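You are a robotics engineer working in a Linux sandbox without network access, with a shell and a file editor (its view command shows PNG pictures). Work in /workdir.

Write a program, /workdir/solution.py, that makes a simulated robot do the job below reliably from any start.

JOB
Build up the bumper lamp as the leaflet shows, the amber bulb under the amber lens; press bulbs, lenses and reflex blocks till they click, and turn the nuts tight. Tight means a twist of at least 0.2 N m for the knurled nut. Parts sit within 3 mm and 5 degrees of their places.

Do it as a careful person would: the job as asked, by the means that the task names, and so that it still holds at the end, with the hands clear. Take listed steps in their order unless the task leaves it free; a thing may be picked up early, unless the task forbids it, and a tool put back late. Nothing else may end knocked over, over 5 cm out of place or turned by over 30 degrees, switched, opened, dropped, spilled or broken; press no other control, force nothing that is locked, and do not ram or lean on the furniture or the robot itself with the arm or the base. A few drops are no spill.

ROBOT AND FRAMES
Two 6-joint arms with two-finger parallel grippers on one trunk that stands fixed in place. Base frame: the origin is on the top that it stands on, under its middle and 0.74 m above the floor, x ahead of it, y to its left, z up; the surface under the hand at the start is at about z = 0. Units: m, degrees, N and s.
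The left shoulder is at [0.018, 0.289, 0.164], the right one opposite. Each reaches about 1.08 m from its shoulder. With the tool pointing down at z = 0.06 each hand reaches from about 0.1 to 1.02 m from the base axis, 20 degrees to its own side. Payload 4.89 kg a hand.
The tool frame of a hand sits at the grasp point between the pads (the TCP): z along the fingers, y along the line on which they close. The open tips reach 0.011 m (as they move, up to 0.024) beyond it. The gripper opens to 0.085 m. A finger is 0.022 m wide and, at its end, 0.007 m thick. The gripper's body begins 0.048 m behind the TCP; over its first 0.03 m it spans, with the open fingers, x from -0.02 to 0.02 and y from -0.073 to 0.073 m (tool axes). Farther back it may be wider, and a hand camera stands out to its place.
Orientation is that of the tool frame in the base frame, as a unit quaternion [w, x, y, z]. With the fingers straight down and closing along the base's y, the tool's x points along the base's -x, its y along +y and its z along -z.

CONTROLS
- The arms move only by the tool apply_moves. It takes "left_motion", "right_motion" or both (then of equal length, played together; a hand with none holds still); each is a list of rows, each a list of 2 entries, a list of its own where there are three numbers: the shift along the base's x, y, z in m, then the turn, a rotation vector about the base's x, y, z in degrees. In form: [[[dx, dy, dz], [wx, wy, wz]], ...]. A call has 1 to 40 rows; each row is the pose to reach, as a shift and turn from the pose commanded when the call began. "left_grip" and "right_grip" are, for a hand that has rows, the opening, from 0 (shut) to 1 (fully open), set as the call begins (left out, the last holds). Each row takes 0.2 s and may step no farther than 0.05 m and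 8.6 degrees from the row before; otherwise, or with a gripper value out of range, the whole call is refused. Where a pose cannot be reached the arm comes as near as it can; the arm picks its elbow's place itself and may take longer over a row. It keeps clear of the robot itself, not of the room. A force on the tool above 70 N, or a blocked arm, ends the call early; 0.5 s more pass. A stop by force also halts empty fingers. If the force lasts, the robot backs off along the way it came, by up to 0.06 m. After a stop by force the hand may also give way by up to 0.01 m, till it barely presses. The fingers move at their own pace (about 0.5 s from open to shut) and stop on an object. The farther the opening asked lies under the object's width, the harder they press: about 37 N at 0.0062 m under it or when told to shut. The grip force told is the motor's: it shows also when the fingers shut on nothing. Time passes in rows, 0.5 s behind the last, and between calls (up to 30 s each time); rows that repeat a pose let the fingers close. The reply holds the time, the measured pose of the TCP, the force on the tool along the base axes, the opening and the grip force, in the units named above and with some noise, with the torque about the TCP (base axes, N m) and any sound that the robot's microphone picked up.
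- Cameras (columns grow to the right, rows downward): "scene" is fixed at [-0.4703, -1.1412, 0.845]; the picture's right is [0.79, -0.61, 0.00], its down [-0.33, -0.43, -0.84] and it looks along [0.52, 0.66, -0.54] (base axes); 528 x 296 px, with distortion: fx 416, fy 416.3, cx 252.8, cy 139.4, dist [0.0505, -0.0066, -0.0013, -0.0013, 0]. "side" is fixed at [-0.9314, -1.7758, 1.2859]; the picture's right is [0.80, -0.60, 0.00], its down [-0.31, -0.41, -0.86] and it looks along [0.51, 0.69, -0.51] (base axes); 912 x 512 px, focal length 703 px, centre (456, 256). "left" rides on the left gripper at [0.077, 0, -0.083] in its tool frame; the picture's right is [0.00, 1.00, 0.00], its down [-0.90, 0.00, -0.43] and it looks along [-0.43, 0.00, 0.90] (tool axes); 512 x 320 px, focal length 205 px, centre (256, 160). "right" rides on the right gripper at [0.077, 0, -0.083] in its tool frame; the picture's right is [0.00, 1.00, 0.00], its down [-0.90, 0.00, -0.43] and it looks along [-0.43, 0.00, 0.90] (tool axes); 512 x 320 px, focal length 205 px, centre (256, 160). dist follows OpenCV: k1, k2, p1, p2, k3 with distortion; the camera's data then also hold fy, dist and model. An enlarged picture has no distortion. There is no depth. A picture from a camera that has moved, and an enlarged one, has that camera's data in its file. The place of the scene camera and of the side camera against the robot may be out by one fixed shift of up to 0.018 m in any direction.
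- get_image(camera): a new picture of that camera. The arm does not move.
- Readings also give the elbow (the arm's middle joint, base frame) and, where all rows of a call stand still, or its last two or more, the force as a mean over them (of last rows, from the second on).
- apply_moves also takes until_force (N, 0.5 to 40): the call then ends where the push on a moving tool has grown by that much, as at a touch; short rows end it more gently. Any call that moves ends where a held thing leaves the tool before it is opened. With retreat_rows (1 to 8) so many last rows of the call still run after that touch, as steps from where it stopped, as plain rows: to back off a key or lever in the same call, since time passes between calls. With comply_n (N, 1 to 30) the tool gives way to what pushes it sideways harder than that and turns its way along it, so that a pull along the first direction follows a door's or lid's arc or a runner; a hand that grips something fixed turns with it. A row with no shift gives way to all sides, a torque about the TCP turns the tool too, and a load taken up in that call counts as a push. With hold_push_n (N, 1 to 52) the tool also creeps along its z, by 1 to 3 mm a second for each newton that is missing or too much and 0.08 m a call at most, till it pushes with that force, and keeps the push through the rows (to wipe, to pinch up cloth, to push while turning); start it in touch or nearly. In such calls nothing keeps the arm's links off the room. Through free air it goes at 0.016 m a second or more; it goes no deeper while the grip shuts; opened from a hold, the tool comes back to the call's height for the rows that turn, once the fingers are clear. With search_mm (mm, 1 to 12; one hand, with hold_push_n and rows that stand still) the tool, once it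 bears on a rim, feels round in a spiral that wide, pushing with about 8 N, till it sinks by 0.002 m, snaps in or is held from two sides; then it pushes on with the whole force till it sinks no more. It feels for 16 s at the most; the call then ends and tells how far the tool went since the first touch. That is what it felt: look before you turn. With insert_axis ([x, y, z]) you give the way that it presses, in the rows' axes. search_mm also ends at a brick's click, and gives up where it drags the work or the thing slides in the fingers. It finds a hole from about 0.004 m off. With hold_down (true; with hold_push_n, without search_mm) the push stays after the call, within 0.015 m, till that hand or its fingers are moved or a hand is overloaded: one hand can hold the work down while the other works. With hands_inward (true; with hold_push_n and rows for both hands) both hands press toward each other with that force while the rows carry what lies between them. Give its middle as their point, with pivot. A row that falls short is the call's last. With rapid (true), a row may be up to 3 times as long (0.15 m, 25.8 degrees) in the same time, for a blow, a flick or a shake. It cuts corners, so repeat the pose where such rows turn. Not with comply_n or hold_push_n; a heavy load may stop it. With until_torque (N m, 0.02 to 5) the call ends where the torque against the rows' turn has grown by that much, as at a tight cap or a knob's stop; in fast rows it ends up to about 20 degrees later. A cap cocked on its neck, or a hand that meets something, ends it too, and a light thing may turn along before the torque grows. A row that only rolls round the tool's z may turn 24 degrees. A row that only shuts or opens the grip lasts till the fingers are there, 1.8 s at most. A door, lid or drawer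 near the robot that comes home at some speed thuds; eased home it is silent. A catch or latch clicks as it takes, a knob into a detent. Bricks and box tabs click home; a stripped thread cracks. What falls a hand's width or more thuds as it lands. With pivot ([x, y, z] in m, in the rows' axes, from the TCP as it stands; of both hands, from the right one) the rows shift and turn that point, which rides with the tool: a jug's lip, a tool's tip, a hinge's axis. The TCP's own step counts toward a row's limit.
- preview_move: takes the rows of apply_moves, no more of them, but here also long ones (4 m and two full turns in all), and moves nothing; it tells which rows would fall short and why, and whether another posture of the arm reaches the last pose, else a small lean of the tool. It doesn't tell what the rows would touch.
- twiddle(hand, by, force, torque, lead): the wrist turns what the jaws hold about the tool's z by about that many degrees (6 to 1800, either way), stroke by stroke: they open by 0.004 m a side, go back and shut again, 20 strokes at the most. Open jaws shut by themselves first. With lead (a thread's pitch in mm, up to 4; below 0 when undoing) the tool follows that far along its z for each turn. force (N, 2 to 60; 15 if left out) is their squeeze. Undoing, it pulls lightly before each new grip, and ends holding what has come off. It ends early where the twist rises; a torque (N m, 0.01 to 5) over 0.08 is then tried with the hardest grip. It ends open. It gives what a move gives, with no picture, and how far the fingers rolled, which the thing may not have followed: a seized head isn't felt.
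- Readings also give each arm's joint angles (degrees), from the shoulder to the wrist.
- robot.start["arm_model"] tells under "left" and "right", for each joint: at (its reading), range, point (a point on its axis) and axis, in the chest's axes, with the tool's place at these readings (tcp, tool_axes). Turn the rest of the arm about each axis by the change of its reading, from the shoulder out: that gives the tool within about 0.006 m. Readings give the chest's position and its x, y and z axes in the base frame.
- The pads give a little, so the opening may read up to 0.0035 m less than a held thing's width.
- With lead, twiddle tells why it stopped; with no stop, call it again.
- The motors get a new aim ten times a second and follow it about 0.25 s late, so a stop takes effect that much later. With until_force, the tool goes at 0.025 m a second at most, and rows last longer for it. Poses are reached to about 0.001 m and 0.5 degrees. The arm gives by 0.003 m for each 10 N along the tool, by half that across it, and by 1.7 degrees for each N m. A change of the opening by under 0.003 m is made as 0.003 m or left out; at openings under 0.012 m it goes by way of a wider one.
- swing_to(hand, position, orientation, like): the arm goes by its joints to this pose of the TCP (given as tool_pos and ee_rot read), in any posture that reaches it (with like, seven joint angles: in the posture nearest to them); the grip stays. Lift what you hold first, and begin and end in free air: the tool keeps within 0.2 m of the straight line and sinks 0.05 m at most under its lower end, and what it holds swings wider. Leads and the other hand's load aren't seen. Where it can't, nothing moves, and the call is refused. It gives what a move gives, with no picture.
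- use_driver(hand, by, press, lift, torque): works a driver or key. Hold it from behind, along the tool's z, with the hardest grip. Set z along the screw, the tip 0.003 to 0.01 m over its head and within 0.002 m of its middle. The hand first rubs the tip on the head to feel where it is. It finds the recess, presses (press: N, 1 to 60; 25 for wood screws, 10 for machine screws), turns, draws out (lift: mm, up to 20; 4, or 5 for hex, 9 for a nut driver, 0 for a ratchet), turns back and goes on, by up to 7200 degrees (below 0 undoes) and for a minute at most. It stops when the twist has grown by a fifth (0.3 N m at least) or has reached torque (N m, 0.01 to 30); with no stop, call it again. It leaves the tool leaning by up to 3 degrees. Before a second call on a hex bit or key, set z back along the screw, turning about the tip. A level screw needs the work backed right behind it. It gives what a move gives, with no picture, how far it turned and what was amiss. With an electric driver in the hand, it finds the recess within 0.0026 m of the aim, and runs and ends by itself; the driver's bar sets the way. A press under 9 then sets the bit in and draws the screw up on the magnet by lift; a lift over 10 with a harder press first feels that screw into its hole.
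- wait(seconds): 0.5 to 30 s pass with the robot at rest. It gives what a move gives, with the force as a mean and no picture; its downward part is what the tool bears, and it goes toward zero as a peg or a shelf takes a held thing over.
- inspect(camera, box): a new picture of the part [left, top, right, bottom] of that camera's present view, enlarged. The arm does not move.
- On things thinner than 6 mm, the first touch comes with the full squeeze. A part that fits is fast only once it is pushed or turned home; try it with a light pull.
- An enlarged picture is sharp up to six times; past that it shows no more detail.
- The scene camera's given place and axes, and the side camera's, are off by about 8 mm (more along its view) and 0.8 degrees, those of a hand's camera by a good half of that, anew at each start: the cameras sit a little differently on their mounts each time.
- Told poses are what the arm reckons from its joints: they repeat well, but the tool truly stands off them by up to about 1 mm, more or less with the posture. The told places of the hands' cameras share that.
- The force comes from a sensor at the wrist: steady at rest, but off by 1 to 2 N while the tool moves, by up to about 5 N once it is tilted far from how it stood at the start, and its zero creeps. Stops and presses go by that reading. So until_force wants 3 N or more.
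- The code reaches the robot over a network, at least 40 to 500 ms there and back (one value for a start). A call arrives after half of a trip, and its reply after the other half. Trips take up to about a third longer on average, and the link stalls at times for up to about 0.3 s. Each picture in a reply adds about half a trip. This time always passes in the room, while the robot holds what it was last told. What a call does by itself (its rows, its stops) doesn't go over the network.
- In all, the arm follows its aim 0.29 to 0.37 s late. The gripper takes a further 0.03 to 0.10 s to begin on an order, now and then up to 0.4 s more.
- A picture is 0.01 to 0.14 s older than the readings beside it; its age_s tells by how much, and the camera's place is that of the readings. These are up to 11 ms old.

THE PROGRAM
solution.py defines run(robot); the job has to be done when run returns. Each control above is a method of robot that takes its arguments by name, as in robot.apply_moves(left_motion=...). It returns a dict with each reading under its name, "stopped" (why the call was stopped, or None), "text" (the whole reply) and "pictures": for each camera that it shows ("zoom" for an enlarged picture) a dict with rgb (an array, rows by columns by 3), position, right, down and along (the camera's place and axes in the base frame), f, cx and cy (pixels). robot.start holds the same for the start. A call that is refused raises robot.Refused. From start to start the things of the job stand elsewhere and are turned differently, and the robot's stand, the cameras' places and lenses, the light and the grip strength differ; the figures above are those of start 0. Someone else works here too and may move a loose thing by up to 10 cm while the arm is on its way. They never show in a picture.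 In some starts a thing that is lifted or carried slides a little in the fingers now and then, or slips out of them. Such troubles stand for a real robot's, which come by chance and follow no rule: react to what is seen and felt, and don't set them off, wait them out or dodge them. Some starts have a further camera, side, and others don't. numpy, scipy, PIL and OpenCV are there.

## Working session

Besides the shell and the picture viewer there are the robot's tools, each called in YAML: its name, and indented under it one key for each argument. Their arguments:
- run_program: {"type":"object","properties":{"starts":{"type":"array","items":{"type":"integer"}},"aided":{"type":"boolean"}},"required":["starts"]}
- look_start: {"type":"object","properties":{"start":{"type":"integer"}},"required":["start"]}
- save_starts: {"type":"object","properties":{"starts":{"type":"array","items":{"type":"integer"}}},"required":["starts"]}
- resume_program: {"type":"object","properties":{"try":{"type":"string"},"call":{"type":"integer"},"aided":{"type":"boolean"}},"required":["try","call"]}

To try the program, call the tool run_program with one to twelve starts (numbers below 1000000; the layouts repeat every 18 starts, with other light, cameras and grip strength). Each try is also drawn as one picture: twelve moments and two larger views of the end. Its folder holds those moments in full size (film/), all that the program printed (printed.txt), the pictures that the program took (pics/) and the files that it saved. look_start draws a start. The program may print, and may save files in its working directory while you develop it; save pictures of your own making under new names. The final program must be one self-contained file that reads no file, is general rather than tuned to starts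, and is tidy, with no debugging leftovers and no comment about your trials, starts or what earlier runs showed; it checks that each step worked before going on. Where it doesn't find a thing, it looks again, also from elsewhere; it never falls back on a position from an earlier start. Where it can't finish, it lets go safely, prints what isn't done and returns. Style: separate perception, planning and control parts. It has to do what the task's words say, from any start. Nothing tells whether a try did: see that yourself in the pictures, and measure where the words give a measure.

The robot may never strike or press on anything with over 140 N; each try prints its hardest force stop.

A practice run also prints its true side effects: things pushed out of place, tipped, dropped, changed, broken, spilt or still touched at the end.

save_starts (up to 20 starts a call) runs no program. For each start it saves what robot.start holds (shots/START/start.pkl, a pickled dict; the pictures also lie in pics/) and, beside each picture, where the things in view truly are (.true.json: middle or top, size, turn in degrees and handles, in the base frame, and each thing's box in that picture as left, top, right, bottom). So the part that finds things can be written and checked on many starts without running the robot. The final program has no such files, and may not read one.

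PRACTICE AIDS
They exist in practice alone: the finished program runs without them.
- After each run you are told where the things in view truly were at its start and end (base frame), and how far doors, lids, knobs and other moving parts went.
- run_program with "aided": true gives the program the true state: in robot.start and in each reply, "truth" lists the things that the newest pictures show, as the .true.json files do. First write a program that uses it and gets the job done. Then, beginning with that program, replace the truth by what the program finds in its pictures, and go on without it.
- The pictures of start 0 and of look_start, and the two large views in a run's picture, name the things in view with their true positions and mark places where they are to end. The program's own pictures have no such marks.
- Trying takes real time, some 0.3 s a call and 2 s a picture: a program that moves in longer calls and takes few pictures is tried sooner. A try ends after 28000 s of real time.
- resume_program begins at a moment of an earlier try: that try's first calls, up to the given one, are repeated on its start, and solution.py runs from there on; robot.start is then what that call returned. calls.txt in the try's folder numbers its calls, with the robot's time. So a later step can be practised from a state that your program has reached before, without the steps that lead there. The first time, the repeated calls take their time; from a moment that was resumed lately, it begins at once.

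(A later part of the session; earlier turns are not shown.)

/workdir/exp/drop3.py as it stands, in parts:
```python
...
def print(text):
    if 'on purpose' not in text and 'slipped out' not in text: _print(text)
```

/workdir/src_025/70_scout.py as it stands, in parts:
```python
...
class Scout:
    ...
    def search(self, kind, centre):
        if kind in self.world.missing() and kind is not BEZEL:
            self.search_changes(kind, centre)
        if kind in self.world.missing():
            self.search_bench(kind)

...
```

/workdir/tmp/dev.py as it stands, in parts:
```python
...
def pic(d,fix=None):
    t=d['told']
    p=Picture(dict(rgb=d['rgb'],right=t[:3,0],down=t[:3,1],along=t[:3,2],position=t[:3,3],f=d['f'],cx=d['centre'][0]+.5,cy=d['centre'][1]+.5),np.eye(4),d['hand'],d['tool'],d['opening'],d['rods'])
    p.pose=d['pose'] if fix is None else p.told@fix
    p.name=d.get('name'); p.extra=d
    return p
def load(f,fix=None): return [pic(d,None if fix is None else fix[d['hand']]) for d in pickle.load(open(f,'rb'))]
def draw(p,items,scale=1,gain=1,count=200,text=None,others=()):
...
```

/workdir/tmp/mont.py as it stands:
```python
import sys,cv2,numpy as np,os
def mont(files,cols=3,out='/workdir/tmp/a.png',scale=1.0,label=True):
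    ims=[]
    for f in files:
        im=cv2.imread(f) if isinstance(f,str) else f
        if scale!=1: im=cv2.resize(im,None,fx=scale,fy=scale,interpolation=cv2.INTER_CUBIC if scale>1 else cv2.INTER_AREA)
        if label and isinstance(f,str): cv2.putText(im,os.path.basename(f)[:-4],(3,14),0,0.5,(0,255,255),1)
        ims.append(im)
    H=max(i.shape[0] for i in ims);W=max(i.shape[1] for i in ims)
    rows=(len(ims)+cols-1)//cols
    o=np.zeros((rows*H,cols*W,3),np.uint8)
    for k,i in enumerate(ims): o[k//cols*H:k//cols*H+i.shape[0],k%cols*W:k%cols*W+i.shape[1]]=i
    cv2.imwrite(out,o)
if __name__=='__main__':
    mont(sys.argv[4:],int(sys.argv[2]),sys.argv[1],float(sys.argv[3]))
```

run_program:
  starts: [713,724,725,726,727,728,729,730,731,732,733,734]

```text
start 713: the program ran to its end; ended at 1736 s after 499 calls; force stops 0; side effects: none; picture: runs/051_start713/film.png
truly, at the start (base frame, m): chrome reflector middle [0.356, 0.137, 0.01], turned -55.0 degrees; chrome reflector middle [0.196, 0.266, 0.01], turned 69.0 degrees; chrome reflector middle [0.194, 0.151, 0.01], turned -113.0 degrees; lamp bezel middle [0.336, -0.113, 0.018], turned -88.0 degrees; amber bulb middle [0.12, 0.18, 0.01], turned -141.0 degrees; clear bulb middle [0.406, 0.341, 0.01], turned -58.0 degrees; clear bulb middle [0.447, 0.249, 0.01], turned -149.0 degrees; amber lamp lens middle [0.105, -0.545, 0.022], turned -164.0 degrees; red lamp lens middle [0.342, -0.436, 0.022], turned -114.0 degrees; white lamp lens middle [0.334, -0.612, 0.022], turned -2.0 degrees; red reflex block middle [0.228, -0.446, 0.013], turned 96.0 degrees; red reflex block middle [0.062, -0.236, 0.013], turned 135.0 degrees; knurled nut middle [0.431, -0.428, 0.008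], turned 24.0 degrees; knurled nut middle [0.075, -0.608, 0.008], turned -11.0 degrees; leaflet middle [0.541, -0.14, 0.133], turned -96.0 degrees; bezel rest middle [0.336, -0.113, 0.006], turned -88.0 degrees
truly, at the end (base frame, m): chrome reflector middle [0.2, -0.1, 0.034], turned -90.0 degrees; chrome reflector middle [0.2, -0.035, 0.034], turned 90.0 degrees; chrome reflector middle [0.2, -0.164, 0.034], turned 90.0 degrees; lamp bezel middle [0.199, -0.099, 0.036], turned -90.0 degrees; amber bulb middle [0.2, -0.036, 0.049], turned 90.0 degrees; clear bulb middle [0.2, -0.1, 0.049], turned 89.0 degrees; clear bulb middle [0.2, -0.164, 0.049], turned 90.0 degrees; amber lamp lens middle [0.2, -0.036, 0.051], turned 90.0 degrees; red lamp lens middle [0.2, -0.1, 0.051], turned -90.0 degrees; white lamp lens middle [0.2, -0.164, 0.051], turned -90.0 degrees; red reflex block middle [0.2, 0.009, 0.037], turned 90.0 degrees; red reflex block middle [0.2, -0.209, 0.037], turned -90.0 degrees; knurled nut middle [0.2, -0.25, 0.049], turned 157.0 degrees; knurled nut middle [0.2, 0.05, 0.049], turned -84.0 degrees
While fitting the reflector: the reflector is not where it was.
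The lamp is built up.

start 724: the program ran to its end; ended at 1797 s after 520 calls; force stops 0; side effects: none; picture: runs/051_start724/film.png
truly, at the start (base frame, m): chrome reflector middle [0.335, 0.663, 0.01], turned -67.0 degrees; chrome reflector middle [0.237, 0.58, 0.01], turned -91.0 degrees; chrome reflector middle [0.19, 0.468, 0.01], turned -87.0 degrees; lamp bezel middle [0.362, 0.199, 0.017], turned 100.0 degrees; amber bulb middle [0.384, 0.525, 0.01], turned -68.0 degrees; clear bulb middle [0.102, 0.535, 0.01], turned -162.0 degrees; clear bulb middle [0.431, 0.427, 0.01], turned 50.0 degrees; amber lamp lens middle [0.296, -0.316, 0.022], turned 129.0 degrees; red lamp lens middle [0.297, -0.204, 0.022], turned 121.0 degrees; white lamp lens middle [0.056, -0.161, 0.022], turned 115.0 degrees; red reflex block middle [0.395, -0.334, 0.013], turned 75.0 degrees; red reflex block middle [0.117, -0.064, 0.013], turned 175.0 degrees; knurled nut middle [0.261, -0.081, 0.008], turned 61.0 degrees; knurled nut middle [0.556, -0.093, 0.008], turned -79.0 degrees; leaflet middle [0.592, 0.225, 0.133], turned -89.0 degrees; bezel rest middle [0.379, 0.166, 0.006], turned -95.0 degrees
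truly, at the end (base frame, m): chrome reflector middle [0.25, 0.086, 0.034], turned 90.0 degrees; chrome reflector middle [0.251, 0.151, 0.034], turned -90.0 degrees; chrome reflector middle [0.25, 0.214, 0.034], turned -90.0 degrees; lamp bezel middle [0.249, 0.15, 0.036], turned -90.0 degrees; amber bulb middle [0.25, 0.214, 0.049], turned -90.0 degrees; clear bulb middle [0.25, 0.086, 0.049], turned -89.0 degrees; clear bulb middle [0.25, 0.15, 0.049], turned -91.0 degrees; amber lamp lens middle [0.25, 0.214, 0.051], turned -90.0 degrees; red lamp lens middle [0.25, 0.15, 0.051], turned -90.0 degrees; white lamp lens middle [0.25, 0.086, 0.051], turned 90.0 degrees; red reflex block middle [0.25, 0.259, 0.037], turned -90.0 degrees; red reflex block middle [0.25, 0.041, 0.037], turned 90.0 degrees; knurled nut middle [0.25, 0.0, 0.05], turned -24.0 degrees; knurled nut middle [0.25, 0.3, 0.049], turned -15.0 degrees
While fitting the reflex block: the right hand lost what it held.
While fitting the reflex block: the reflex block slipped out of the fingers.
The lamp is built up.

start 725: the program ran to its end; ended at 1672 s after 603 calls; force stops 0; side effects: none; picture: runs/051_start725/film.png
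truly, at the start (base frame, m): chrome reflector middle [0.099, -0.044, 0.01], turned -68.0 degrees; chrome reflector middle [0.435, 0.284, 0.01], turned 27.0 degrees; chrome reflector middle [0.387, 0.148, 0.01], turned -85.0 degrees; lamp bezel middle [0.384, -0.127, 0.017], turned 103.0 degrees; amber bulb middle [0.408, 0.357, 0.01], turned -99.0 degrees; clear bulb middle [0.125, 0.222, 0.01], turned 129.0 degrees; clear bulb middle [0.231, 0.283, 0.01], turned 150.0 degrees; amber lamp lens middle [0.227, -0.411, 0.022], turned 38.0 degrees; red lamp lens middle [0.39, -0.458, 0.022], turned -174.0 degrees; white lamp lens middle [0.292, -0.599, 0.022], turned 81.0 degrees; red reflex block middle [0.2, -0.561, 0.013], turned -38.0 degrees; red reflex block middle [0.345, -0.332, 0.013], turned 98.0 degrees; knurled nut middle [0.127, -0.154, 0.008], turned 175.0 degrees; knurled nut middle [0.261, -0.516, 0.008], turned -171.0 degrees; leaflet middle [0.614, -0.022, 0.133], turned -89.0 degrees; bezel rest middle [0.364, -0.1, 0.006], turned -90.0 degrees
truly, at the end (base frame, m): chrome reflector middle [0.25, -0.036, 0.034], turned -90.0 degrees; chrome reflector middle [0.25, -0.1, 0.034], turned -90.0 degrees; chrome reflector middle [0.25, -0.165, 0.034], turned 90.0 degrees; lamp bezel middle [0.25, -0.099, 0.036], turned -90.0 degrees; amber bulb middle [0.25, -0.036, 0.049], turned 90.0 degrees; clear bulb middle [0.25, -0.164, 0.049], turned 92.0 degrees; clear bulb middle [0.25, -0.1, 0.049], turned 90.0 degrees; amber lamp lens middle [0.25, -0.036, 0.051], turned 90.0 degrees; red lamp lens middle [0.25, -0.1, 0.051], turned 90.0 degrees; white lamp lens middle [0.25, -0.164, 0.051], turned 90.0 degrees; red reflex block middle [0.25, 0.009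, 0.037], turned 90.0 degrees; red reflex block middle [0.25, -0.209, 0.037], turned 90.0 degrees; knurled nut middle [0.25, -0.25, 0.05], turned 51.0 degrees; knurled nut middle [0.25, 0.05, 0.049], turned 26.0 degrees
While fitting the reflector: the reflector is not where it was.
While fitting the clear bulb: the clear bulb did not click.
While fitting the clear bulb: the clear bulb would not go into its seat.
While fitting the clear bulb: the clear bulb was not gripped as planned.
The lamp is built up.

start 726: the program ran to its end; ended at 1740 s after 541 calls; force stops 0; side effects: none; picture: runs/051_start726/film.png
truly, at the start (base frame, m): chrome reflector middle [0.154, 0.624, 0.01], turned 19.0 degrees; chrome reflector middle [0.152, 0.524, 0.01], turned 163.0 degrees; chrome reflector middle [0.274, 0.641, 0.01], turned -60.0 degrees; lamp bezel middle [0.373, 0.102, 0.018], turned -80.0 degrees; clear bulb middle [0.37, 0.325, 0.01], turned -134.0 degrees; clear bulb middle [0.435, 0.314, 0.01], turned 127.0 degrees; amber lamp lens middle [0.318, -0.338, 0.022], turned 68.0 degrees; red lamp lens middle [0.051, -0.126, 0.022], turned -114.0 degrees; white lamp lens middle [0.371, -0.124, 0.022], turned 177.0 degrees; red reflex block middle [0.107, 0.011, 0.013], turned 103.0 degrees; red reflex block middle [0.145, -0.135, 0.013], turned 155.0 degrees; knurled nut middle [0.469, -0.226, 0.008], turned 81.0 degrees; knurled nut middle [0.283, -0.217, 0.008], turned 19.0 degrees; leaflet middle [0.591, 0.047, 0.133], turned -91.0 degrees; spray can middle [0.665, 0.71, 0.1], turned -96.0 degrees; bulb stand middle [0.315, 0.47, 0.008], turned -90.0 degrees
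truly, at the end (base frame, m): chrome reflector middle [0.25, 0.15, 0.034], turned 90.0 degrees; chrome reflector middle [0.25, 0.214, 0.034], turned 90.0 degrees; chrome reflector middle [0.25, 0.086, 0.034], turned -90.0 degrees; lamp bezel middle [0.25, 0.149, 0.036], turned -90.0 degrees; clear bulb middle [0.25, 0.15, 0.049], turned -90.0 degrees; amber lamp lens middle [0.25, 0.214, 0.051], turned -90.0 degrees; red lamp lens middle [0.25, 0.15, 0.051], turned -90.0 degrees; white lamp lens middle [0.25, 0.086, 0.051], turned 90.0 degrees; red reflex block middle [0.25, 0.259, 0.037], turned -90.0 degrees; red reflex block middle [0.25, 0.041, 0.037], turned 89.0 degrees; knurled nut middle [0.25, 0.3, 0.05], turned -47.0 degrees; knurled nut middle [0.25, 0.0, 0.05], turned -128.0 degrees
While fitting the reflex block: the reflex block is not where it was.
The lamp is built up.

start 727: the program ran to its end; ended at 1385 s after 482 calls; force stops 0; side effects: none; picture: runs/051_start727/film.png
truly, at the start (base frame, m): chrome reflector middle [0.32, 0.318, 0.01], turned -122.0 degrees; chrome reflector middle [0.042, 0.234, 0.01], turned -33.0 degrees; chrome reflector middle [0.139, 0.239, 0.01], turned 89.0 degrees; lamp bezel middle [0.417, -0.09, 0.015], turned 92.0 degrees; amber bulb middle [0.328, 0.114, 0.01], turned 34.0 degrees; clear bulb middle [0.242, 0.208, 0.01], turned -111.0 degrees; clear bulb middle [0.383, 0.23, 0.012], turned 139.0 degrees; amber lamp lens middle [0.231, -0.498, 0.022], turned 9.0 degrees; red lamp lens middle [0.372, -0.313, 0.022], turned 97.0 degrees; white lamp lens middle [0.021, -0.267, 0.022], turned 8.0 degrees; red reflex block middle [0.263, -0.317, 0.013], turned -108.0 degrees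; red reflex block middle [0.317, -0.585, 0.013], turned -170.0 degrees; knurled nut middle [0.444, -0.491, 0.008], turned -43.0 degrees; knurled nut middle [0.264, -0.39, 0.008], turned -52.0 degrees; leaflet middle [0.575, -0.047, 0.133], turned -93.0 degrees; parts box middle [0.645, -0.57, 0.05], turned -86.0 degrees
truly, at the end (base frame, m): chrome reflector middle [0.25, 0.014, 0.034], turned 90.0 degrees; chrome reflector middle [0.251, -0.114, 0.034], turned -90.0 degrees; lamp bezel middle [0.25, -0.051, 0.036], turned -90.0 degrees; amber bulb middle [0.25, 0.014, 0.049], turned -90.0 degrees; clear bulb middle [0.25, -0.114, 0.049], turned -90.0 degrees; clear bulb middle [0.25, -0.05, 0.049], turned 90.0 degrees; amber lamp lens middle [0.25, 0.014, 0.051], turned 90.0 degrees; red lamp lens middle [0.25, -0.05, 0.051], turned 90.0 degrees; red reflex block middle [0.25, -0.159, 0.037], turned 91.0 degrees; red reflex block middle [0.25, 0.059, 0.037], turned 89.0 degrees; knurled nut middle [0.25, 0.1, 0.05], turned -135.0 degrees; knurled nut middle [0.25, -0.2, 0.05], turned 154.0 degrees
While fitting the nut: the nut is not where it was.
The lamp is built up.

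start 728: the program ran to its end; ended at 1490 s after 521 calls; force stops 0; side effects: none; picture: runs/051_start728/film.png
truly, at the start (base frame, m): chrome reflector middle [0.081, 0.181, 0.01], turned -131.0 degrees; chrome reflector middle [0.436, 0.284, 0.01], turned -176.0 degrees; chrome reflector middle [0.326, 0.155, 0.01], turned 70.0 degrees; lamp bezel middle [0.31, -0.072, 0.018], turned -91.0 degrees; amber bulb middle [0.108, 0.292, 0.01], turned 91.0 degrees; clear bulb middle [0.094, -0.02, 0.01], turned -2.0 degrees; clear bulb middle [0.163, 0.344, 0.01], turned -140.0 degrees; amber lamp lens middle [0.285, -0.406, 0.022], turned -69.0 degrees; red lamp lens middle [0.243, -0.546, 0.022], turned 13.0 degrees; white lamp lens middle [0.323, -0.296, 0.022], turned 167.0 degrees; red reflex block middle [0.154, -0.358, 0.013], turned -89.0 degrees; red reflex block middle [0.186, -0.42, 0.013], turned 114.0 degrees; knurled nut middle [0.021, -0.273, 0.008], turned 71.0 degrees; knurled nut middle [0.11, -0.57, 0.008], turned -156.0 degrees; leaflet middle [0.486, -0.053, 0.133], turned -88.0 degrees; spray can middle [0.615, 0.46, 0.1], turned -96.0 degrees
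truly, at the end (base frame, m): chrome reflector middle [0.199, -0.1, 0.034], turned -90.0 degrees; chrome reflector middle [0.2, -0.036, 0.034], turned 90.0 degrees; chrome reflector middle [0.2, -0.165, 0.034], turned 90.0 degrees; lamp bezel middle [0.2, -0.099, 0.036], turned -90.0 degrees; amber bulb middle [0.2, -0.036, 0.049], turned -91.0 degrees; clear bulb middle [0.2, -0.1, 0.049], turned -89.0 degrees; clear bulb middle [0.2, -0.164, 0.049], turned 89.0 degrees; amber lamp lens middle [0.2, -0.036, 0.051], turned 90.0 degrees; red lamp lens middle [0.2, -0.1, 0.051], turned 90.0 degrees; white lamp lens middle [0.2, -0.164, 0.051], turned 90.0 degrees; red reflex block middle [0.2, 0.009, 0.037], turned -90.0 degrees; red reflex block middle [0.2, -0.209, 0.037], turned 90.0 degrees; knurled nut middle [0.2, -0.25, 0.05], turned 93.0 degrees; knurled nut middle [0.2, 0.05, 0.05], turned 137.0 degrees
While fitting the reflector: the reflector is not where it was.
The lamp is built up.

start 729: the program ran to its end; ended at 1430 s after 509 calls; force stops 0; side effects: none; picture: runs/051_start729/film.png
truly, at the start (base frame, m): chrome reflector middle [0.162, 0.023, 0.01], turned 171.0 degrees; chrome reflector middle [0.074, -0.124, 0.01], turned 104.0 degrees; chrome reflector middle [0.455, 0.182, 0.01], turned 127.0 degrees; lamp bezel middle [0.354, -0.248, 0.018], turned -89.0 degrees; amber bulb middle [0.252, 0.003, 0.01], turned -32.0 degrees; clear bulb middle [0.384, 0.234, 0.01], turned -162.0 degrees; clear bulb middle [0.437, -0.156, 0.01], turned -32.0 degrees; amber lamp lens middle [0.075, -0.629, 0.022], turned 104.0 degrees; red lamp lens middle [0.502, -0.701, 0.022], turned -31.0 degrees; white lamp lens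 middle [0.277, -0.534, 0.022], turned -30.0 degrees; red reflex block middle [0.159, -0.573, 0.013], turned -81.0 degrees; red reflex block middle [0.474, -0.496, 0.013], turned 172.0 degrees; knurled nut middle [0.486, -0.563, 0.008], turned -132.0 degrees; knurled nut middle [0.284, -0.614, 0.008], turned -168.0 degrees; leaflet middle [0.593, -0.244, 0.133], turned -92.0 degrees; parts box middle [0.645, -0.77, 0.05], turned -86.0 degrees
truly, at the end (base frame, m): chrome reflector middle [0.25, -0.25, 0.034], turned 90.0 degrees; chrome reflector middle [0.25, -0.315, 0.034], turned 90.0 degrees; chrome reflector middle [0.25, -0.186, 0.034], turned -90.0 degrees; lamp bezel middle [0.25, -0.25, 0.036], turned 90.0 degrees; amber bulb middle [0.25, -0.186, 0.049], turned 90.0 degrees; clear bulb middle [0.25, -0.25, 0.049], turned 90.0 degrees; clear bulb middle [0.25, -0.314, 0.049], turned 90.0 degrees; amber lamp lens middle [0.25, -0.186, 0.051], turned 90.0 degrees; red lamp lens middle [0.25, -0.25, 0.051], turned 90.0 degrees; white lamp lens middle [0.25, -0.314, 0.051], turned 90.0 degrees; red reflex block middle [0.25, -0.141, 0.037], turned -90.0 degrees; red reflex block middle [0.25, -0.359, 0.037], turned 91.0 degrees; knurled nut middle [0.25, -0.1, 0.049], turned -59.0 degrees; knurled nut middle [0.25, -0.4, 0.05], turned 37.0 degrees
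The lamp is built up.

start 730: the program ran to its end; ended at 1573 s after 499 calls; force stops 0; side effects: none; picture: runs/051_start730/film.png
truly, at the start (base frame, m): chrome reflector middle [0.173, 0.36, 0.01], turned 83.0 degrees; chrome reflector middle [0.418, 0.077, 0.01], turned -37.0 degrees; chrome reflector middle [0.205, 0.104, 0.01], turned 152.0 degrees; lamp bezel middle [0.428, -0.166, 0.012], turned -94.0 degrees; amber bulb middle [0.061, 0.163, 0.01], turned 178.0 degrees; clear bulb middle [0.142, 0.011, 0.01], turned 48.0 degrees; clear bulb middle [0.398, 0.224, 0.01], turned 142.0 degrees; amber lamp lens middle [0.28, -0.418, 0.022], turned -107.0 degrees; red lamp lens middle [0.104, -0.217, 0.022], turned 110.0 degrees; white lamp lens middle [0.4, -0.528, 0.022], turned 34.0 degrees; red reflex block middle [0.154, -0.534, 0.013], turned -90.0 degrees; red reflex block middle [0.288, -0.545, 0.013], turned 0.0 degrees; knurled nut middle [0.516, -0.469, 0.008], turned 31.0 degrees; knurled nut middle [0.223, -0.603, 0.008], turned -97.0 degrees; leaflet middle [0.604, -0.055, 0.133], turned -91.0 degrees; bulb stand middle [0.315, 0.17, 0.008], turned -90.0 degrees
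truly, at the end (base frame, m): chrome reflector middle [0.25, -0.086, 0.034], turned 90.0 degrees; chrome reflector middle [0.25, -0.15, 0.034], turned 90.0 degrees; chrome reflector middle [0.25, -0.215, 0.034], turned 90.0 degrees; lamp bezel middle [0.25, -0.15, 0.036], turned -90.0 degrees; amber bulb middle [0.25, -0.086, 0.049], turned 90.0 degrees; clear bulb middle [0.25, -0.214, 0.049], turned 90.0 degrees; clear bulb middle [0.25, -0.15, 0.049], turned 90.0 degrees; amber lamp lens middle [0.25, -0.086, 0.051], turned -90.0 degrees; red lamp lens middle [0.25, -0.15, 0.051], turned 90.0 degrees; white lamp lens middle [0.25, -0.214, 0.051], turned 90.0 degrees; red reflex block middle [0.25, -0.041, 0.037], turned 91.0 degrees; red reflex block middle [0.25, -0.259, 0.037], turned -90.0 degrees; knurled nut middle [0.25, -0.3, 0.05], turned -28.0 degrees; knurled nut middle [0.25, 0.0, 0.05], turned -170.0 degrees
The lamp is built up.

start 731: the program ran to its end; ended at 1690 s after 500 calls; force stops 0; side effects: none; picture: runs/051_start731/film.png
truly, at the start (base frame, m): chrome reflector middle [0.356, 0.137, 0.01], turned -55.0 degrees; chrome reflector middle [0.196, 0.266, 0.01], turned 69.0 degrees; chrome reflector middle [0.194, 0.151, 0.01], turned -113.0 degrees; lamp bezel middle [0.336, -0.113, 0.018], turned -88.0 degrees; amber bulb middle [0.12, 0.18, 0.01], turned -141.0 degrees; clear bulb middle [0.406, 0.341, 0.01], turned -58.0 degrees; clear bulb middle [0.447, 0.249, 0.01], turned -149.0 degrees; amber lamp lens middle [0.105, -0.545, 0.022], turned -164.0 degrees; red lamp lens middle [0.342, -0.436, 0.022], turned -114.0 degrees; white lamp lens middle [0.334, -0.612, 0.022], turned -2.0 degrees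; red reflex block middle [0.228, -0.446, 0.013], turned 96.0 degrees; red reflex block middle [0.062, -0.236, 0.013], turned 135.0 degrees; knurled nut middle [0.431, -0.428, 0.008], turned 24.0 degrees; knurled nut middle [0.075, -0.608, 0.008], turned -11.0 degrees; leaflet middle [0.541, -0.14, 0.133], turned -96.0 degrees; bezel rest middle [0.336, -0.113, 0.006], turned -88.0 degrees
truly, at the end (base frame, m): chrome reflector middle [0.2, -0.099, 0.034], turned -90.0 degrees; chrome reflector middle [0.2, -0.036, 0.034], turned 90.0 degrees; chrome reflector middle [0.201, -0.164, 0.034], turned 90.0 degrees; lamp bezel middle [0.2, -0.099, 0.036], turned -90.0 degrees; amber bulb middle [0.2, -0.036, 0.049], turned 90.0 degrees; clear bulb middle [0.2, -0.1, 0.049], turned 90.0 degrees; clear bulb middle [0.2, -0.164, 0.049], turned 91.0 degrees; amber lamp lens middle [0.2, -0.036, 0.051], turned 90.0 degrees; red lamp lens middle [0.2, -0.1, 0.051], turned -90.0 degrees; white lamp lens middle [0.2, -0.164, 0.051], turned -90.0 degrees; red reflex block middle [0.2, 0.009, 0.037], turned 90.0 degrees; red reflex block middle [0.2, -0.209, 0.037], turned -90.0 degrees; knurled nut middle [0.2, -0.25, 0.05], turned -157.0 degrees; knurled nut middle [0.2, 0.05, 0.049], turned 65.0 degrees
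The lamp is built up.

start 732: the program ran to its end; ended at 1538 s after 470 calls; force stops 0; side effects: none; picture: runs/051_start732/film.png
truly, at the start (base frame, m): chrome reflector middle [0.401, 0.346, 0.01], turned 134.0 degrees; chrome reflector middle [0.393, 0.495, 0.01], turned 121.0 degrees; chrome reflector middle [0.229, 0.512, 0.01], turned 92.0 degrees; lamp bezel middle [0.34, -0.012, 0.015], turned 93.0 degrees; amber bulb middle [0.399, 0.221, 0.01], turned -13.0 degrees; clear bulb middle [0.185, 0.351, 0.01], turned -157.0 degrees; clear bulb middle [0.339, 0.233, 0.01], turned -178.0 degrees; amber lamp lens middle [0.425, -0.126, 0.022], turned -94.0 degrees; red lamp lens middle [0.113, 0.089, 0.022], turned 85.0 degrees; white lamp lens middle [0.129, -0.157, 0.022], turned 29.0 degrees; red reflex block middle [0.442, 0.076, 0.013], turned -25.0 degrees; red reflex block middle [0.077, -0.254, 0.013], turned -85.0 degrees; knurled nut middle [0.432, -0.281, 0.008], turned 173.0 degrees; knurled nut middle [0.36, -0.299, 0.008], turned 160.0 degrees; leaflet middle [0.587, 0.025, 0.133], turned -89.0 degrees; bezel rest middle [0.37, 0.05, 0.006], turned -90.0 degrees
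truly, at the end (base frame, m): chrome reflector middle [0.25, -0.015, 0.034], turned -90.0 degrees; chrome reflector middle [0.25, 0.05, 0.034], turned 90.0 degrees; chrome reflector middle [0.251, 0.114, 0.034], turned -90.0 degrees; lamp bezel middle [0.25, 0.05, 0.036], turned 90.0 degrees; amber bulb middle [0.25, 0.114, 0.049], turned 90.0 degrees; clear bulb middle [0.25, 0.05, 0.049], turned -90.0 degrees; clear bulb middle [0.25, -0.014, 0.049], turned 90.0 degrees; amber lamp lens middle [0.25, 0.114, 0.051], turned 90.0 degrees; red lamp lens middle [0.25, 0.05, 0.051], turned 90.0 degrees; white lamp lens middle [0.25, -0.014, 0.051], turned 90.0 degrees; red reflex block middle [0.25, -0.059, 0.037], turned 90.0 degrees; red reflex block middle [0.25, 0.159, 0.037], turned -90.0 degrees; knurled nut middle [0.25, 0.2, 0.049], turned -19.0 degrees; knurled nut middle [0.25, -0.1, 0.05], turned -86.0 degrees
While fitting the amber bulb: the amber bulb is not where it was.
The lamp is built up.

start 733: the program ran to its end; ended at 1423 s after 474 calls; force stops 0; side effects: none; picture: runs/051_start733/film.png
truly, at the start (base frame, m): chrome reflector middle [0.404, 0.259, 0.01], turned 7.0 degrees; chrome reflector middle [0.116, 0.3, 0.01], turned 79.0 degrees; chrome reflector middle [0.128, -0.049, 0.01], turned 8.0 degrees; lamp bezel middle [0.394, -0.044, 0.015], turned -86.0 degrees; amber bulb middle [0.38, 0.378, 0.01], turned -4.0 degrees; clear bulb middle [0.164, 0.181, 0.01], turned -20.0 degrees; clear bulb middle [0.118, 0.029, 0.01], turned -41.0 degrees; amber lamp lens middle [0.352, -0.486, 0.022], turned 96.0 degrees; red lamp lens middle [0.21, -0.504, 0.022], turned -41.0 degrees; white lamp lens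 middle [0.283, -0.36, 0.022], turned 127.0 degrees; red reflex block middle [0.093, -0.132, 0.013], turned -51.0 degrees; red reflex block middle [0.34, -0.27, 0.013], turned -115.0 degrees; knurled nut middle [0.33, -0.636, 0.008], turned 50.0 degrees; knurled nut middle [0.462, -0.516, 0.008], turned -26.0 degrees; leaflet middle [0.59, -0.071, 0.133], turned -89.0 degrees; parts box middle [0.645, -0.62, 0.05], turned -86.0 degrees
truly, at the end (base frame, m): chrome reflector middle [0.25, -0.1, 0.034], turned -90.0 degrees; chrome reflector middle [0.25, -0.036, 0.034], turned 90.0 degrees; chrome reflector middle [0.25, -0.165, 0.034], turned -90.0 degrees; lamp bezel middle [0.25, -0.099, 0.036], turned -90.0 degrees; amber bulb middle [0.25, -0.036, 0.049], turned 90.0 degrees; clear bulb middle [0.25, -0.164, 0.049], turned 89.0 degrees; clear bulb middle [0.25, -0.1, 0.049], turned 92.0 degrees; amber lamp lens middle [0.25, -0.036, 0.051], turned 90.0 degrees; red lamp lens middle [0.25, -0.1, 0.051], turned 90.0 degrees; white lamp lens middle [0.25, -0.164, 0.051], turned -90.0 degrees; red reflex block middle [0.25, -0.209, 0.037], turned -90.0 degrees; red reflex block middle [0.25, 0.009, 0.037], turned -91.0 degrees; knurled nut middle [0.25, 0.05, 0.049], turned 6.0 degrees; knurled nut middle [0.25, -0.25, 0.05], turned 120.0 degrees
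The lamp is built up.

start 734: the program ran to its end; ended at 1539 s after 503 calls; force stops 0; side effects: none; picture: runs/051_start734/film.png
truly, at the start (base frame, m): chrome reflector middle [0.22, 0.29, 0.01], turned -57.0 degrees; chrome reflector middle [0.251, 0.411, 0.01], turned 56.0 degrees; chrome reflector middle [0.387, 0.335, 0.01], turned 151.0 degrees; lamp bezel middle [0.323, -0.108, 0.017], turned 94.0 degrees; amber bulb middle [0.346, 0.248, 0.01], turned 114.0 degrees; clear bulb middle [0.113, 0.147, 0.01], turned 168.0 degrees; clear bulb middle [0.399, 0.129, 0.01], turned -114.0 degrees; amber lamp lens middle [0.162, -0.534, 0.022], turned 150.0 degrees; red lamp lens middle [0.31, -0.332, 0.022], turned -60.0 degrees; white lamp lens middle [0.293, -0.497, 0.022], turned -92.0 degrees; red reflex block middle [0.226, -0.344, 0.013], turned -63.0 degrees; red reflex block middle [0.033, -0.299, 0.013], turned -111.0 degrees; knurled nut middle [0.291, -0.407, 0.008], turned -52.0 degrees; knurled nut middle [0.43, -0.47, 0.008], turned -45.0 degrees; leaflet middle [0.548, -0.076, 0.133], turned -88.0 degrees; bezel rest middle [0.37, -0.05, 0.006], turned -90.0 degrees
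truly, at the end (base frame, m): chrome reflector middle [0.25, -0.114, 0.034], turned 90.0 degrees; chrome reflector middle [0.25, 0.014, 0.034], turned 90.0 degrees; chrome reflector middle [0.25, -0.05, 0.034], turned 90.0 degrees; lamp bezel middle [0.25, -0.05, 0.036], turned 90.0 degrees; amber bulb middle [0.25, 0.014, 0.049], turned 90.0 degrees; clear bulb middle [0.25, -0.05, 0.049], turned 90.0 degrees; clear bulb middle [0.25, -0.114, 0.049], turned 91.0 degrees; amber lamp lens middle [0.25, 0.014, 0.051], turned 90.0 degrees; red lamp lens middle [0.25, -0.05, 0.051], turned -90.0 degrees; white lamp lens middle [0.25, -0.114, 0.051], turned 90.0 degrees; red reflex block middle [0.25, -0.159, 0.037], turned 90.0 degrees; red reflex block middle [0.25, 0.059, 0.037], turned 90.0 degrees; knurled nut middle [0.25, -0.2, 0.049], turned 62.0 degrees; knurled nut middle [0.25, 0.1, 0.049], turned -148.0 degrees
The lamp is built up.
```

```bash
cd /workdir; awk '/===== clear bulb/{c++} c>=1' runs/051_start725/log.txt | awk '/===== amber bulb/{exit} {print}' | cut -c1-170 | head -90; cd tmp; python3 - <<'E'
from dev import *
ims=[]
for s in (726,727,725):
    fs=sorted(glob.glob('/workdir/runs/051_start%d/pics/*.png'%s),key=lambda f:int(f.split('/')[-1].split('_')[0]))
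    K=[k for k in pickle.load(open('/workdir/runs/051_start%d/kept.pkl'%s,'rb')) if k['name']=='seated'][-8:]
    ims+=[draw(pic(k),[],scale=.5,text='%d %s'%(s,k['kind'])) for k in K]
mont(ims,8)
E
```

```text
 463 #145 ===== clear bulb -64
 463 #145 leg clear bulb (right True 3.814 0.006 [-15.4 -3.9 23.8 -17.2 139.1 6.3] [249.7 -165.0 51.5 -0.1 0.1 -90.2])
 472 #150 refit clear bulb 0.9616 1 [-0.7 -0.0 0.1 -0.5 -0.3 0.4]
 473 #150 joint 0.9316 1 [0.1 0.2 -0.1 -0.0 -0.1 -0.0]
 475 #152 down False [0.4 -0.0 0.6 -0.0 0.2 0.3]
 477 #153 shut 0.0191 0.02
 478 #154 leg clear bulb (right True 1.194 0.006 [-15.3 -4.0 23.8 -18.0 139.0 6.5] [249.7 -165.0 51.5 -0.1 0.1 -90.2])
 484 #156 in hand 0.7801 0.6204 [1.0 -0.3 2.2 -0.1 -0.0 0.1]
 490 #159 pushed [0.2 0.4 0.3 -0.3 0.1 0.1] [-1.3 -0.7 5.7]
 495 #163 seated 0.9245 0.8462 [0.4 0.5 1.1 0.8 -1.5 0.1]
 498 #165 touch [-0.1 0.1 0.7 -0.2 0.2 0.2]
 500 #166 press 25 [1.0 0.8 0.8 0.1 -0.2 0.3] -1
 505 #167 press 40 [1.6 2.4 1.0 0.1 -0.4 -0.2] -1
 510 #168 press 52 [3.4 2.8 -0.5 -0.4 -0.3 0.2] -1
 511 #169 TROUBLE the clear bulb did not click
 526 #178 changes ([0.248 -0.168 0.05758])
 527 #179 spot [0.248 -0.168 0.05758] None
 527 #179 cross 1 None
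 529 #181 spot [0.248 -0.168 0.05758] None
 529 #181 cross 2 None
 532 #183 spot [0.248 -0.168 0.05758] None
 532 #183 cross 3 None
 556 #183 fallen (clear bulb 0.7752 1 [249.8 -165.2 51.6 0.0 0.2 -87.4])
 556 #183 ADD clear bulb [249.8 -165.2 51.6 0.0 0.2 -87.4] [-0.002191 -0.00156 1] None
 556 #183 leg clear bulb (right True 0.3346 0.006 [1.0 0.0 28.8 -0.0 -180.0 -0.0] [249.7 -165.0 51.5 -0.1 0.1 -90.2])
 578 #189 refit clear bulb 0.9328 0.8722 [-0.1 2.3 -0.9 1.1 -0.2 6.5]
 579 #189 joint 0.7734 1 [0.2 0.2 0.5 -0.2 -2.7 168.2]
 579 #189 leg clear bulb (right True 0.3411 0.006 [1.0 0.0 28.8 180.0 0.0 -0.0] [249.7 -165.0 51.5 -0.1 0.1 -90.2])
 585 #193 refit clear bulb 0.8502 1 [0.1 -0.2 0.0 0.1 -0.2 11.6]
 586 #193 joint 0.7233 0.8471 [-0.1 -0.4 -0.9 0.2 -3.0 160.0]
 586 #193 leg clear bulb (right True 0.3556 0.006 [1.0 0.0 28.8 -0.0 -180.0 -0.0] [249.7 -165.0 51.5 -0.1 0.1 -90.2])
 593 #197 refit clear bulb 0.8478 0.9611 [-0.0 0.2 0.7 -0.1 -2.9 139.1]
 594 #197 joint 0.7538 0.8819 [-0.1 -0.4 -0.5 -0.4 -0.8 39.6]
 596 #199 down False [0.1 -0.2 0.1 0.1 0.1 0.0]
 597 #200 shut 0.0191 0.02
 598 #201 leg clear bulb (right True 0.1677 0.006 [1.0 0.0 28.8 180.0 0.0 -0.0] [249.7 -165.0 51.5 -0.1 0.1 -90.2])
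 606 #204 in hand 0.7058 0.6085 [-0.4 0.2 -0.4 0.0 -0.0 -1.5]
 611 #207 pushed [0.0 0.1 8.9 0.0 0.1 0.1] [0 0.1 0.9]
 613 #208 pushed [0.4 0.4 8.7 0.1 -0.0 0.1] [0.3 0.2 1]
 615 #210 in hand 0.7681 0.6508 [0.8 -0.1 -1.2 -0.0 0.0 -0.5]
 619 #213 pushed [0.7 0.1 10.0 -0.4 0.2 0.1] [0 -0.1 1]
 621 #214 pushed [0.4 0.0 10.1 0.0 0.1 0.1] [0 0 1.3]
 639 #215 searched [1.6 5.0 5.5 0.0 -0.2 -4.2]
 641 #217 in hand 0.6119 0.5714 [4.5 0.3 -7.8 -0.0 0.0 2.0]
 645 #220 pushed [1.0 0.4 13.5 0.2 -0.4 0.0] [0.4 0.1 1.3]
 648 #221 pushed [1.0 0.4 13.4 0.1 -0.3 0.0] [0.1 0.6 1.1]
 666 #222 searched [0.3 4.7 9.7 0.0 -2.0 -4.4]
 670 #224 in hand 0.4462 0.5556 [1.1 -0.1 -3.4 0.0 0.0 -0.6]
 675 #227 pushed [1.2 0.1 10.4 0.4 -0.3 0.0] [0.6 1.9 1]
 677 #228 pushed [1.3 0.3 10.3 0.1 -0.3 0.0] [0.5 3.1 0.9]
 695 #229 searched [2.4 5.4 5.8 -1.9 0.4 -4.5]
 696 #230 TROUBLE the clear bulb would not go into its seat
 702 #230 leg clear bulb None
 709 #233 leg clear bulb (right True 0.3294 0.006 [1.0 0.0 28.8 180.0 0.0 -0.0] [249.7 -165.0 51.5 -0.1 0.1 -90.2])
 715 #237 refit clear bulb 0.4662 1 [-3.4 1.6 -0.0 -14.6 -1.5 18.4]
 718 #237 joint 0.2966 1 [-0.3 0.3 -0.9 -2.5 13.1 39.6]
 718 #237 leg clear bulb (right True 0.4743 0.006 [0.7 -0.7 28.8 -164.3 73.5 0.0] [249.7 -165.0 51.5 -0.1 0.1 -90.2])
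 728 #241 refit clear bulb 0.4496 1 [0.7 2.0 0.2 -8.8 65.3 157.4]
 729 #241 joint 0.3096 1 [-0.1 -0.2 -0.8 -7.7 78.6 130.9]
 733 #243 down False [0.1 -0.2 -0.3 -0.1 -0.1 -0.1]
 734 #244 shut 0.0137 0.02
 735 #246 TROUBLE the clear bulb was not gripped as planned
 753 #255 changes ([0.248 -0.148 0.05758])
 754 #256 spot [0.248 -0.148 0.05758] None
 754 #256 cross 1 None
 756 #258 spot [0.248 -0.148 0.05758] None
 756 #258 cross 2 None
 759 #260 spot [0.248 -0.148 0.05758] None
 759 #260 cross 3 None
 798 #260 fallen (clear bulb 0.839 0.9984 [248.8 -154.7 48.6 -49.3 40.9 77.9])
 798 #260 ADD clear bulb [248.8 -154.7 48.6 -49.3 40.9 77.9] [-0.847 -0.1075 0.5207] None
 798 #260 leg clear bulb (right True 2.096 0.006 [-14.6 -1.9 25.0 -9.1 144.8 2.9] [249.7 -165.0 51.5 -0.1 0.1 -90.2])
 827 #268 refit clear bulb 0.8765 1 [0.3 0.9 0.5 1.3 -3.9 -1.4]
 829 #268 joint 0.8651 0.9633 [0.1 0.2 -1.3 -1.2 -0.1 -0.3]
 832 #270 down False [0.1 0.1 -0.0 -0.1 0.1 -0.2]
 834 #271 shut 0.0199 0.02
 835 #272 leg clear bulb (right True 0.9427 0.006 [-14.4 -3.0 25.0 -15.1 144.3 4.8] [249.7 -165.0 51.5 -0.1 0.1 -90.2])
 842 #275 in hand 0.5894 0.6432 [0.4 0.6 -0.0 1.2 -0.0 1.7]
 847 #278 pushed [-0.9 0.9 7.8 -0.2 0.1 0.3] [-1.5 -1.4 -0.3]
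 850 #279 pushed [0.7 0.6 -0.0 -0.1 -0.2 -0.4] [-2.8 -2 6]
 855 #283 seated 0.9324 0.8462 [0.7 0.3 1.3 0.7 -1.3 0.1]
 858 #285 touch [0.3 0.1 0.7 0.0 -0.1 -0.4]
 861 #286 press 25 [0.2 1.2 0.6 0.2 -0.4 -0.4] -1
 865 #287 press 40 [-0.3 0.8 -0.4 -0.2 0.1 -0.1] 0
 866 #288 STATE None
 866 #288 ===== clear bulb 0
 866 #288 leg clear bulb (right True 4.394 0.006 [-17.4 -4.7 19.7 -16.3 124.2 8.5] [250.0 -101.0 51.4 -0.1 0.1 -90.2])
 876 #293 refit clear bulb 0.9569 1 [-1.0 0.4 0.1 0.1 0.3 0.0]
 877 #293 joint 0.9375 1 [0.2 0.3 -0.1 92.2 154.5 0.3]
 879 #295 down False [0.4 -0.4 -0.4 -0.2 -0.3 -0.0]
```

View /workdir/tmp/a.png

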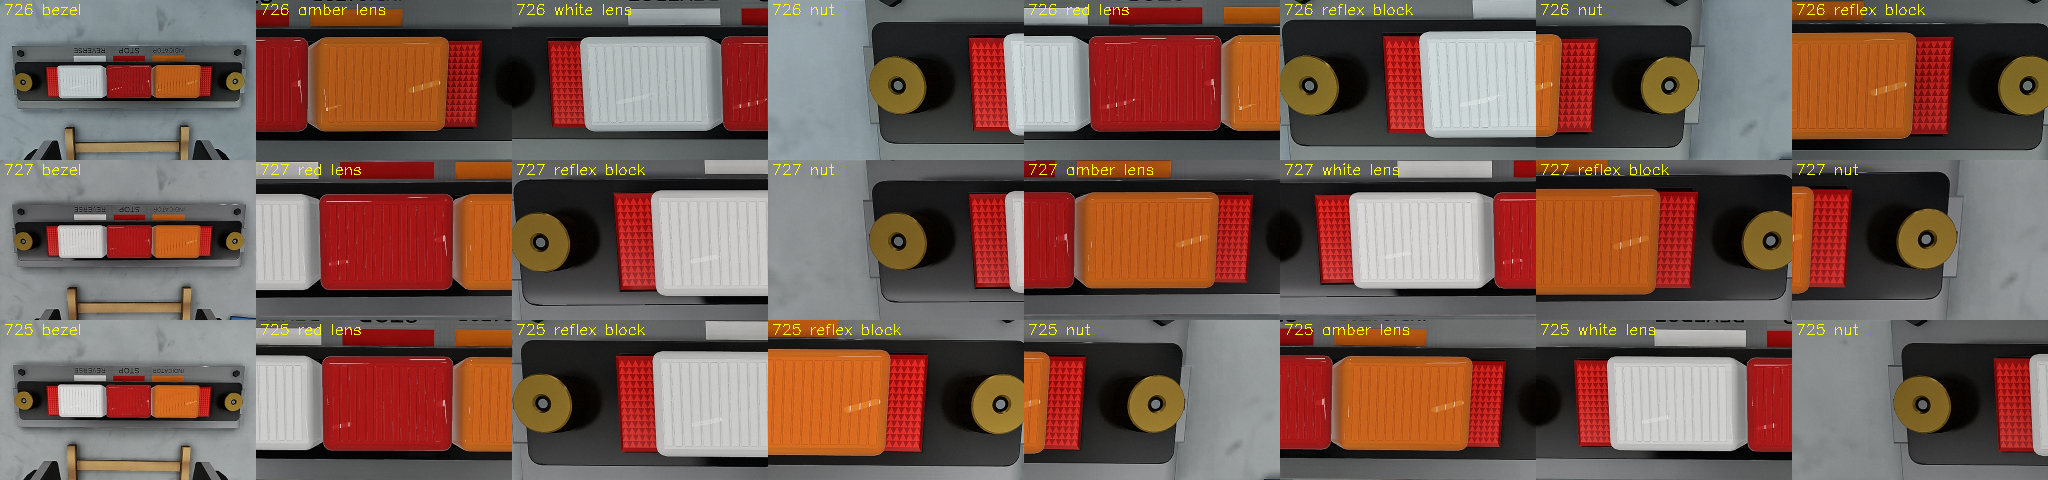

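```bash
cd /workdir; cat > tmp/press.py <<'E'
import glob,re,numpy as np,collections,os,sys
R=[]
for d in sorted(glob.glob('/workdir/runs/*_start*')):
    n=os.path.basename(d)
    if int(n[:3])<int(sys.argv[1]) or not os.path.exists(d+'/log.txt'): continue
    cur=''; seat=None
    for l in open(d+'/log.txt'):
        m=re.search(r'===== (\D+) -?\d',l)
        if m: cur=m.group(1)
        m=re.search(r'#(\d+) seated \S+ \S+ \[(.*)\]',l)
        if m: seat=np.array(m.group(2).split(),float)
        m=re.search(r'#(\d+) touch \[(.*)\]',l)
        if m: R.append(dict(run=n,call=m.group(1),kind=cur.split()[-1] if cur else '',seat=seat,touch=np.array(m.group(2).split(),float),p=[]))
        m=re.search(r'#(\d+) press (\d+) \[(.*)\] (\S+)',l)
        if m: R[-1]['p'].append((int(m.group(2)),np.array(m.group(3).split(),float),int(m.group(4))))
for k in ('bulb','lens','block'):
    rs=[r for r in R if r['kind']==k]
    print(k,len(rs),collections.Counter((r['p'][-1][0],r['p'][-1][2]>=0) if r['p'] else None for r in rs))
    sl=np.array([np.hypot(*(r['p'][-1][1]-r['touch'])[:2]) for r in rs if r['p']]); print(' slide pct',np.percentile(sl,[50,90,99,100]).round(1))
    for r in rs:
        if r['p'] and (r['p'][-1][0]==52 or np.hypot(*(r['p'][-1][1]-r['touch'])[:2])>2.2): print('  ',r['run'],r['call'],r['seat'][:5],r['touch'][:3],[(p[0],p[1][:3].tolist(),p[2]) for p in r['p']])
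E
python3 tmp/press.py 25 | cut -c1-210; grep -n "def top_touches" -A22 src/55_grasp.py; grep -n "^FITTINGS" -B14 -A12 src/55_grasp.py; grep -n "^def bulb_model" -A16 src/10_shape.py; grep -A1 -E "^#16[5-8] " runs/051_start725/replies.txt | sed -E 's/left_[a-z_ ]+: (\[[^]]*\]|[-0-9.]+) \| //g' | cut -c1-420
```

```text
bulb 319 Counter({(25, True): 228, (40, True): 88, None: 2, (52, False): 1})
 slide pct [0.6 1.3 2.5 4.4]
   026_start35 166 [0.1 0.2 2.4 0.2 0.6] [-0.1  0.3  0.8] [(25, [2.0, 1.1, 1.0], -1), (40, [1.6, 2.3, -0.4], 0)]
   034_start407 170 [-0.1 -0.1  1.7 -0.1  1.2] [-0.4 -0.3  1.1] [(25, [1.5, 1.7, -0.1], 0)]
   034_start410 202 [-0.   0.1  2.2  0.1  0.8] [-0.4  0.1  0.6] [(25, [1.6, 1.0, 0.6], -1), (40, [1.9, 1.2, -0.7], 0)]
   051_start725 165 [ 0.4  0.5  1.1  0.8 -1.5] [-0.1  0.1  0.7] [(25, [1.0, 0.8, 0.8], -1), (40, [1.6, 2.4, 1.0], -1), (52, [3.4, 2.8, -0.5], -1)]
lens 312 Counter({(25, True): 193, (40, True): 119})
 slide pct [0.4 1.  1.4 2.2]
block 206 Counter({(25, True): 116, (40, True): 84, None: 6})
 slide pct [0.4 0.9 1.4 1.6]
225:    def top_touches(self, thing):
226-        """(arm, tool pose) for the ways to put shut fingertips on a part in its seat, the best first."""
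227-        top = thing.kind.half[2] * Z
228-        grasps = [grasp for closing in ring(1, 0, 8)[:4] for grasp in both_ways(top, -Z, closing, 0.0)]
229-        costs = self.costs(thing, [thing.pose], grasps)[:, 0]
230-        costs += self.blindness() + [[2.0 * (arm is not self.rig.working)] for arm in self.rig.arms]
231-        return [(self.rig.arms[a], thing.pose @ grasps[g].tool)
232-                for a, g in sorted(zip(*np.nonzero(np.isfinite(costs))), key=lambda index: costs[index])]
233-
234-    def best_leg(self, thing, seat, held=None, by_bench=False):
235-        """The first carry of the best way to the seat, or None. held is the arm and the grasp that hold the part."""
236-        if held:
237-            first = np.array([[0.0 if arm is held[0] else np.inf] for arm in self.rig.arms])
238-            return self._best_leg(thing, seat, [held[1]], first, by_bench)
239-        legs = []
240-        for grasps, brush in ((grasps_for(thing), 0.0), (tight_grasps(thing), 0.003)):
241-            if grasps and all(leg.cost > 3 * self.EXTRA_CARRY for leg in legs):
242-                first = self.costs(thing, [thing.pose], grasps, -0.025, brush)[:, 0]
243-                first += low_camera(thing.pose @ [grasp.tool for grasp in grasps])
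244-                chosen = np.argsort(first.min(axis=0))[:min(200, np.isfinite(first).any(axis=0).sum())]
245-                starts = [grasps[g] for g in chosen]
246-                if starts and (leg := self._best_leg(thing, seat, starts, first[:, chosen], by_bench)):
247-                    legs.append(leg)
149:def bulb_model(name, colour, tone):
150-    rests = [shift(0.01 * Z) @ turn(Y, 90) @ turn(Z, roll) for roll in (0, -45, 45, 90)]
151-    boxes = [box_of(block_of(10, 10, -7, 21)), box_of(block_of(8, 3, -21, -7))]
152-    return Kind(name, colour, bulb_shape(tone), boxes, rests, range(0, 360, 12))
153-
154-
155-def lens_model(colour, tone):
156-    points = np.r_[rounded(27.9, 19.3, 2.1, 0.9), rounded(29.7, 21.1, 3.9, 3.5), rounded(29.7, 21.1, 3.9, 50.5),
157-                   rounded(28, 19.4, 2.4, 52.6), rectangle(24.5, 17, 53.7)]
158-    return boxy_part(colour + " lens", colour, Shape(26.75).body(points, tone), (60, 43.2, 53.5), 3.9)
159-
160-
161-def reflex_block_model():
162-    points = np.r_[block_of(10.95, 21.45, 0.3, 23.9), rectangle(8.85, 19.35, 26)]
163-    return boxy_part("reflex block", "red", Shape(13).body(points, REDDISH), (22, 43.2, 26), 3.0)
164-
165-
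#165 apply_moves {'right_motion': 13, 'until_force': 4}
   time_s: 380.3 | right_tool_pos: [0.2497, -0.1636, 0.0949] | right_ee_rot: [0.001, 0.924, 0.382, -0.003] | right_force: [-0.1, -0.1, 1.5] | right_ft_torque: [-0.01, -0.01, 0.01] | right_opening: 0.0 | right_finger_force: 38.8 | right_joint angles: [28.7, -17.0, 0.0, 143.5, 126.1, 90.1, 163.8] | right_elbow: [-0.052, -0.474, 0.57] | right joints allow a turn about the tool's z of: [10.0, -340.0] | chest position: [-
#166 apply_moves {'right_motion': 21, 'until_force': 25}
   time_s: 383.2 | right_tool_pos: [0.2508, -0.1629, 0.095] | right_ee_rot: [0.0, 0.924, 0.383, 0.001] | right_force: [-0.3, -0.5, 4.4] | right_ft_torque: [0.01, 0.04, 0.01] | right_opening: 0.0 | right_finger_force: 38.8 | right_joint angles: [28.7, -17.0, 0.0, 143.6, 126.7, 90.0, 163.7] | right_elbow: [-0.0529, -0.4739, 0.5699] | right joints allow a turn about the tool's z of: [10.0, -340.0] | chest position: [-0.
#167 apply_moves {'right_motion': 21, 'until_force': 40}
   time_s: 387.4 | right_tool_pos: [0.2514, -0.1613, 0.0952] | right_ee_rot: [0.001, 0.925, 0.379, 0.003] | right_force: [-0.5, -0.9, 6.2] | right_ft_torque: [-0.01, -0.07, 0.0] | right_opening: 0.0 | right_finger_force: 38.9 | right_joint angles: [29.0, -16.8, 0.0, 143.5, 127.1, 90.1, 164.4] | right_elbow: [-0.0511, -0.473, 0.5709] | right joints allow a turn about the tool's z of: [10.0, -340.0] | chest position: [
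#168 apply_moves {'right_motion': 15, 'hold_push_n': 52}
   time_s: 391.2 | right_tool_pos: [0.2532, -0.1609, 0.0937] | right_ee_rot: [0.004, 0.924, 0.382, 0.0] | right_force: [-5.4, -7.0, 51.8] | right_mean force: [-4.87, -5.89, 46.58] | right_ft_torque: [-0.25, 0.13, 0.19] | right_opening: 0.0 | right_finger_force: 38.7 | right_joint angles: [29.1, -16.0, 0.0, 143.2, 127.2, 90.4, 164.2] | right_elbow: [-0.0459, -0.4709, 0.572] | right joints allow a turn about the tool's
```

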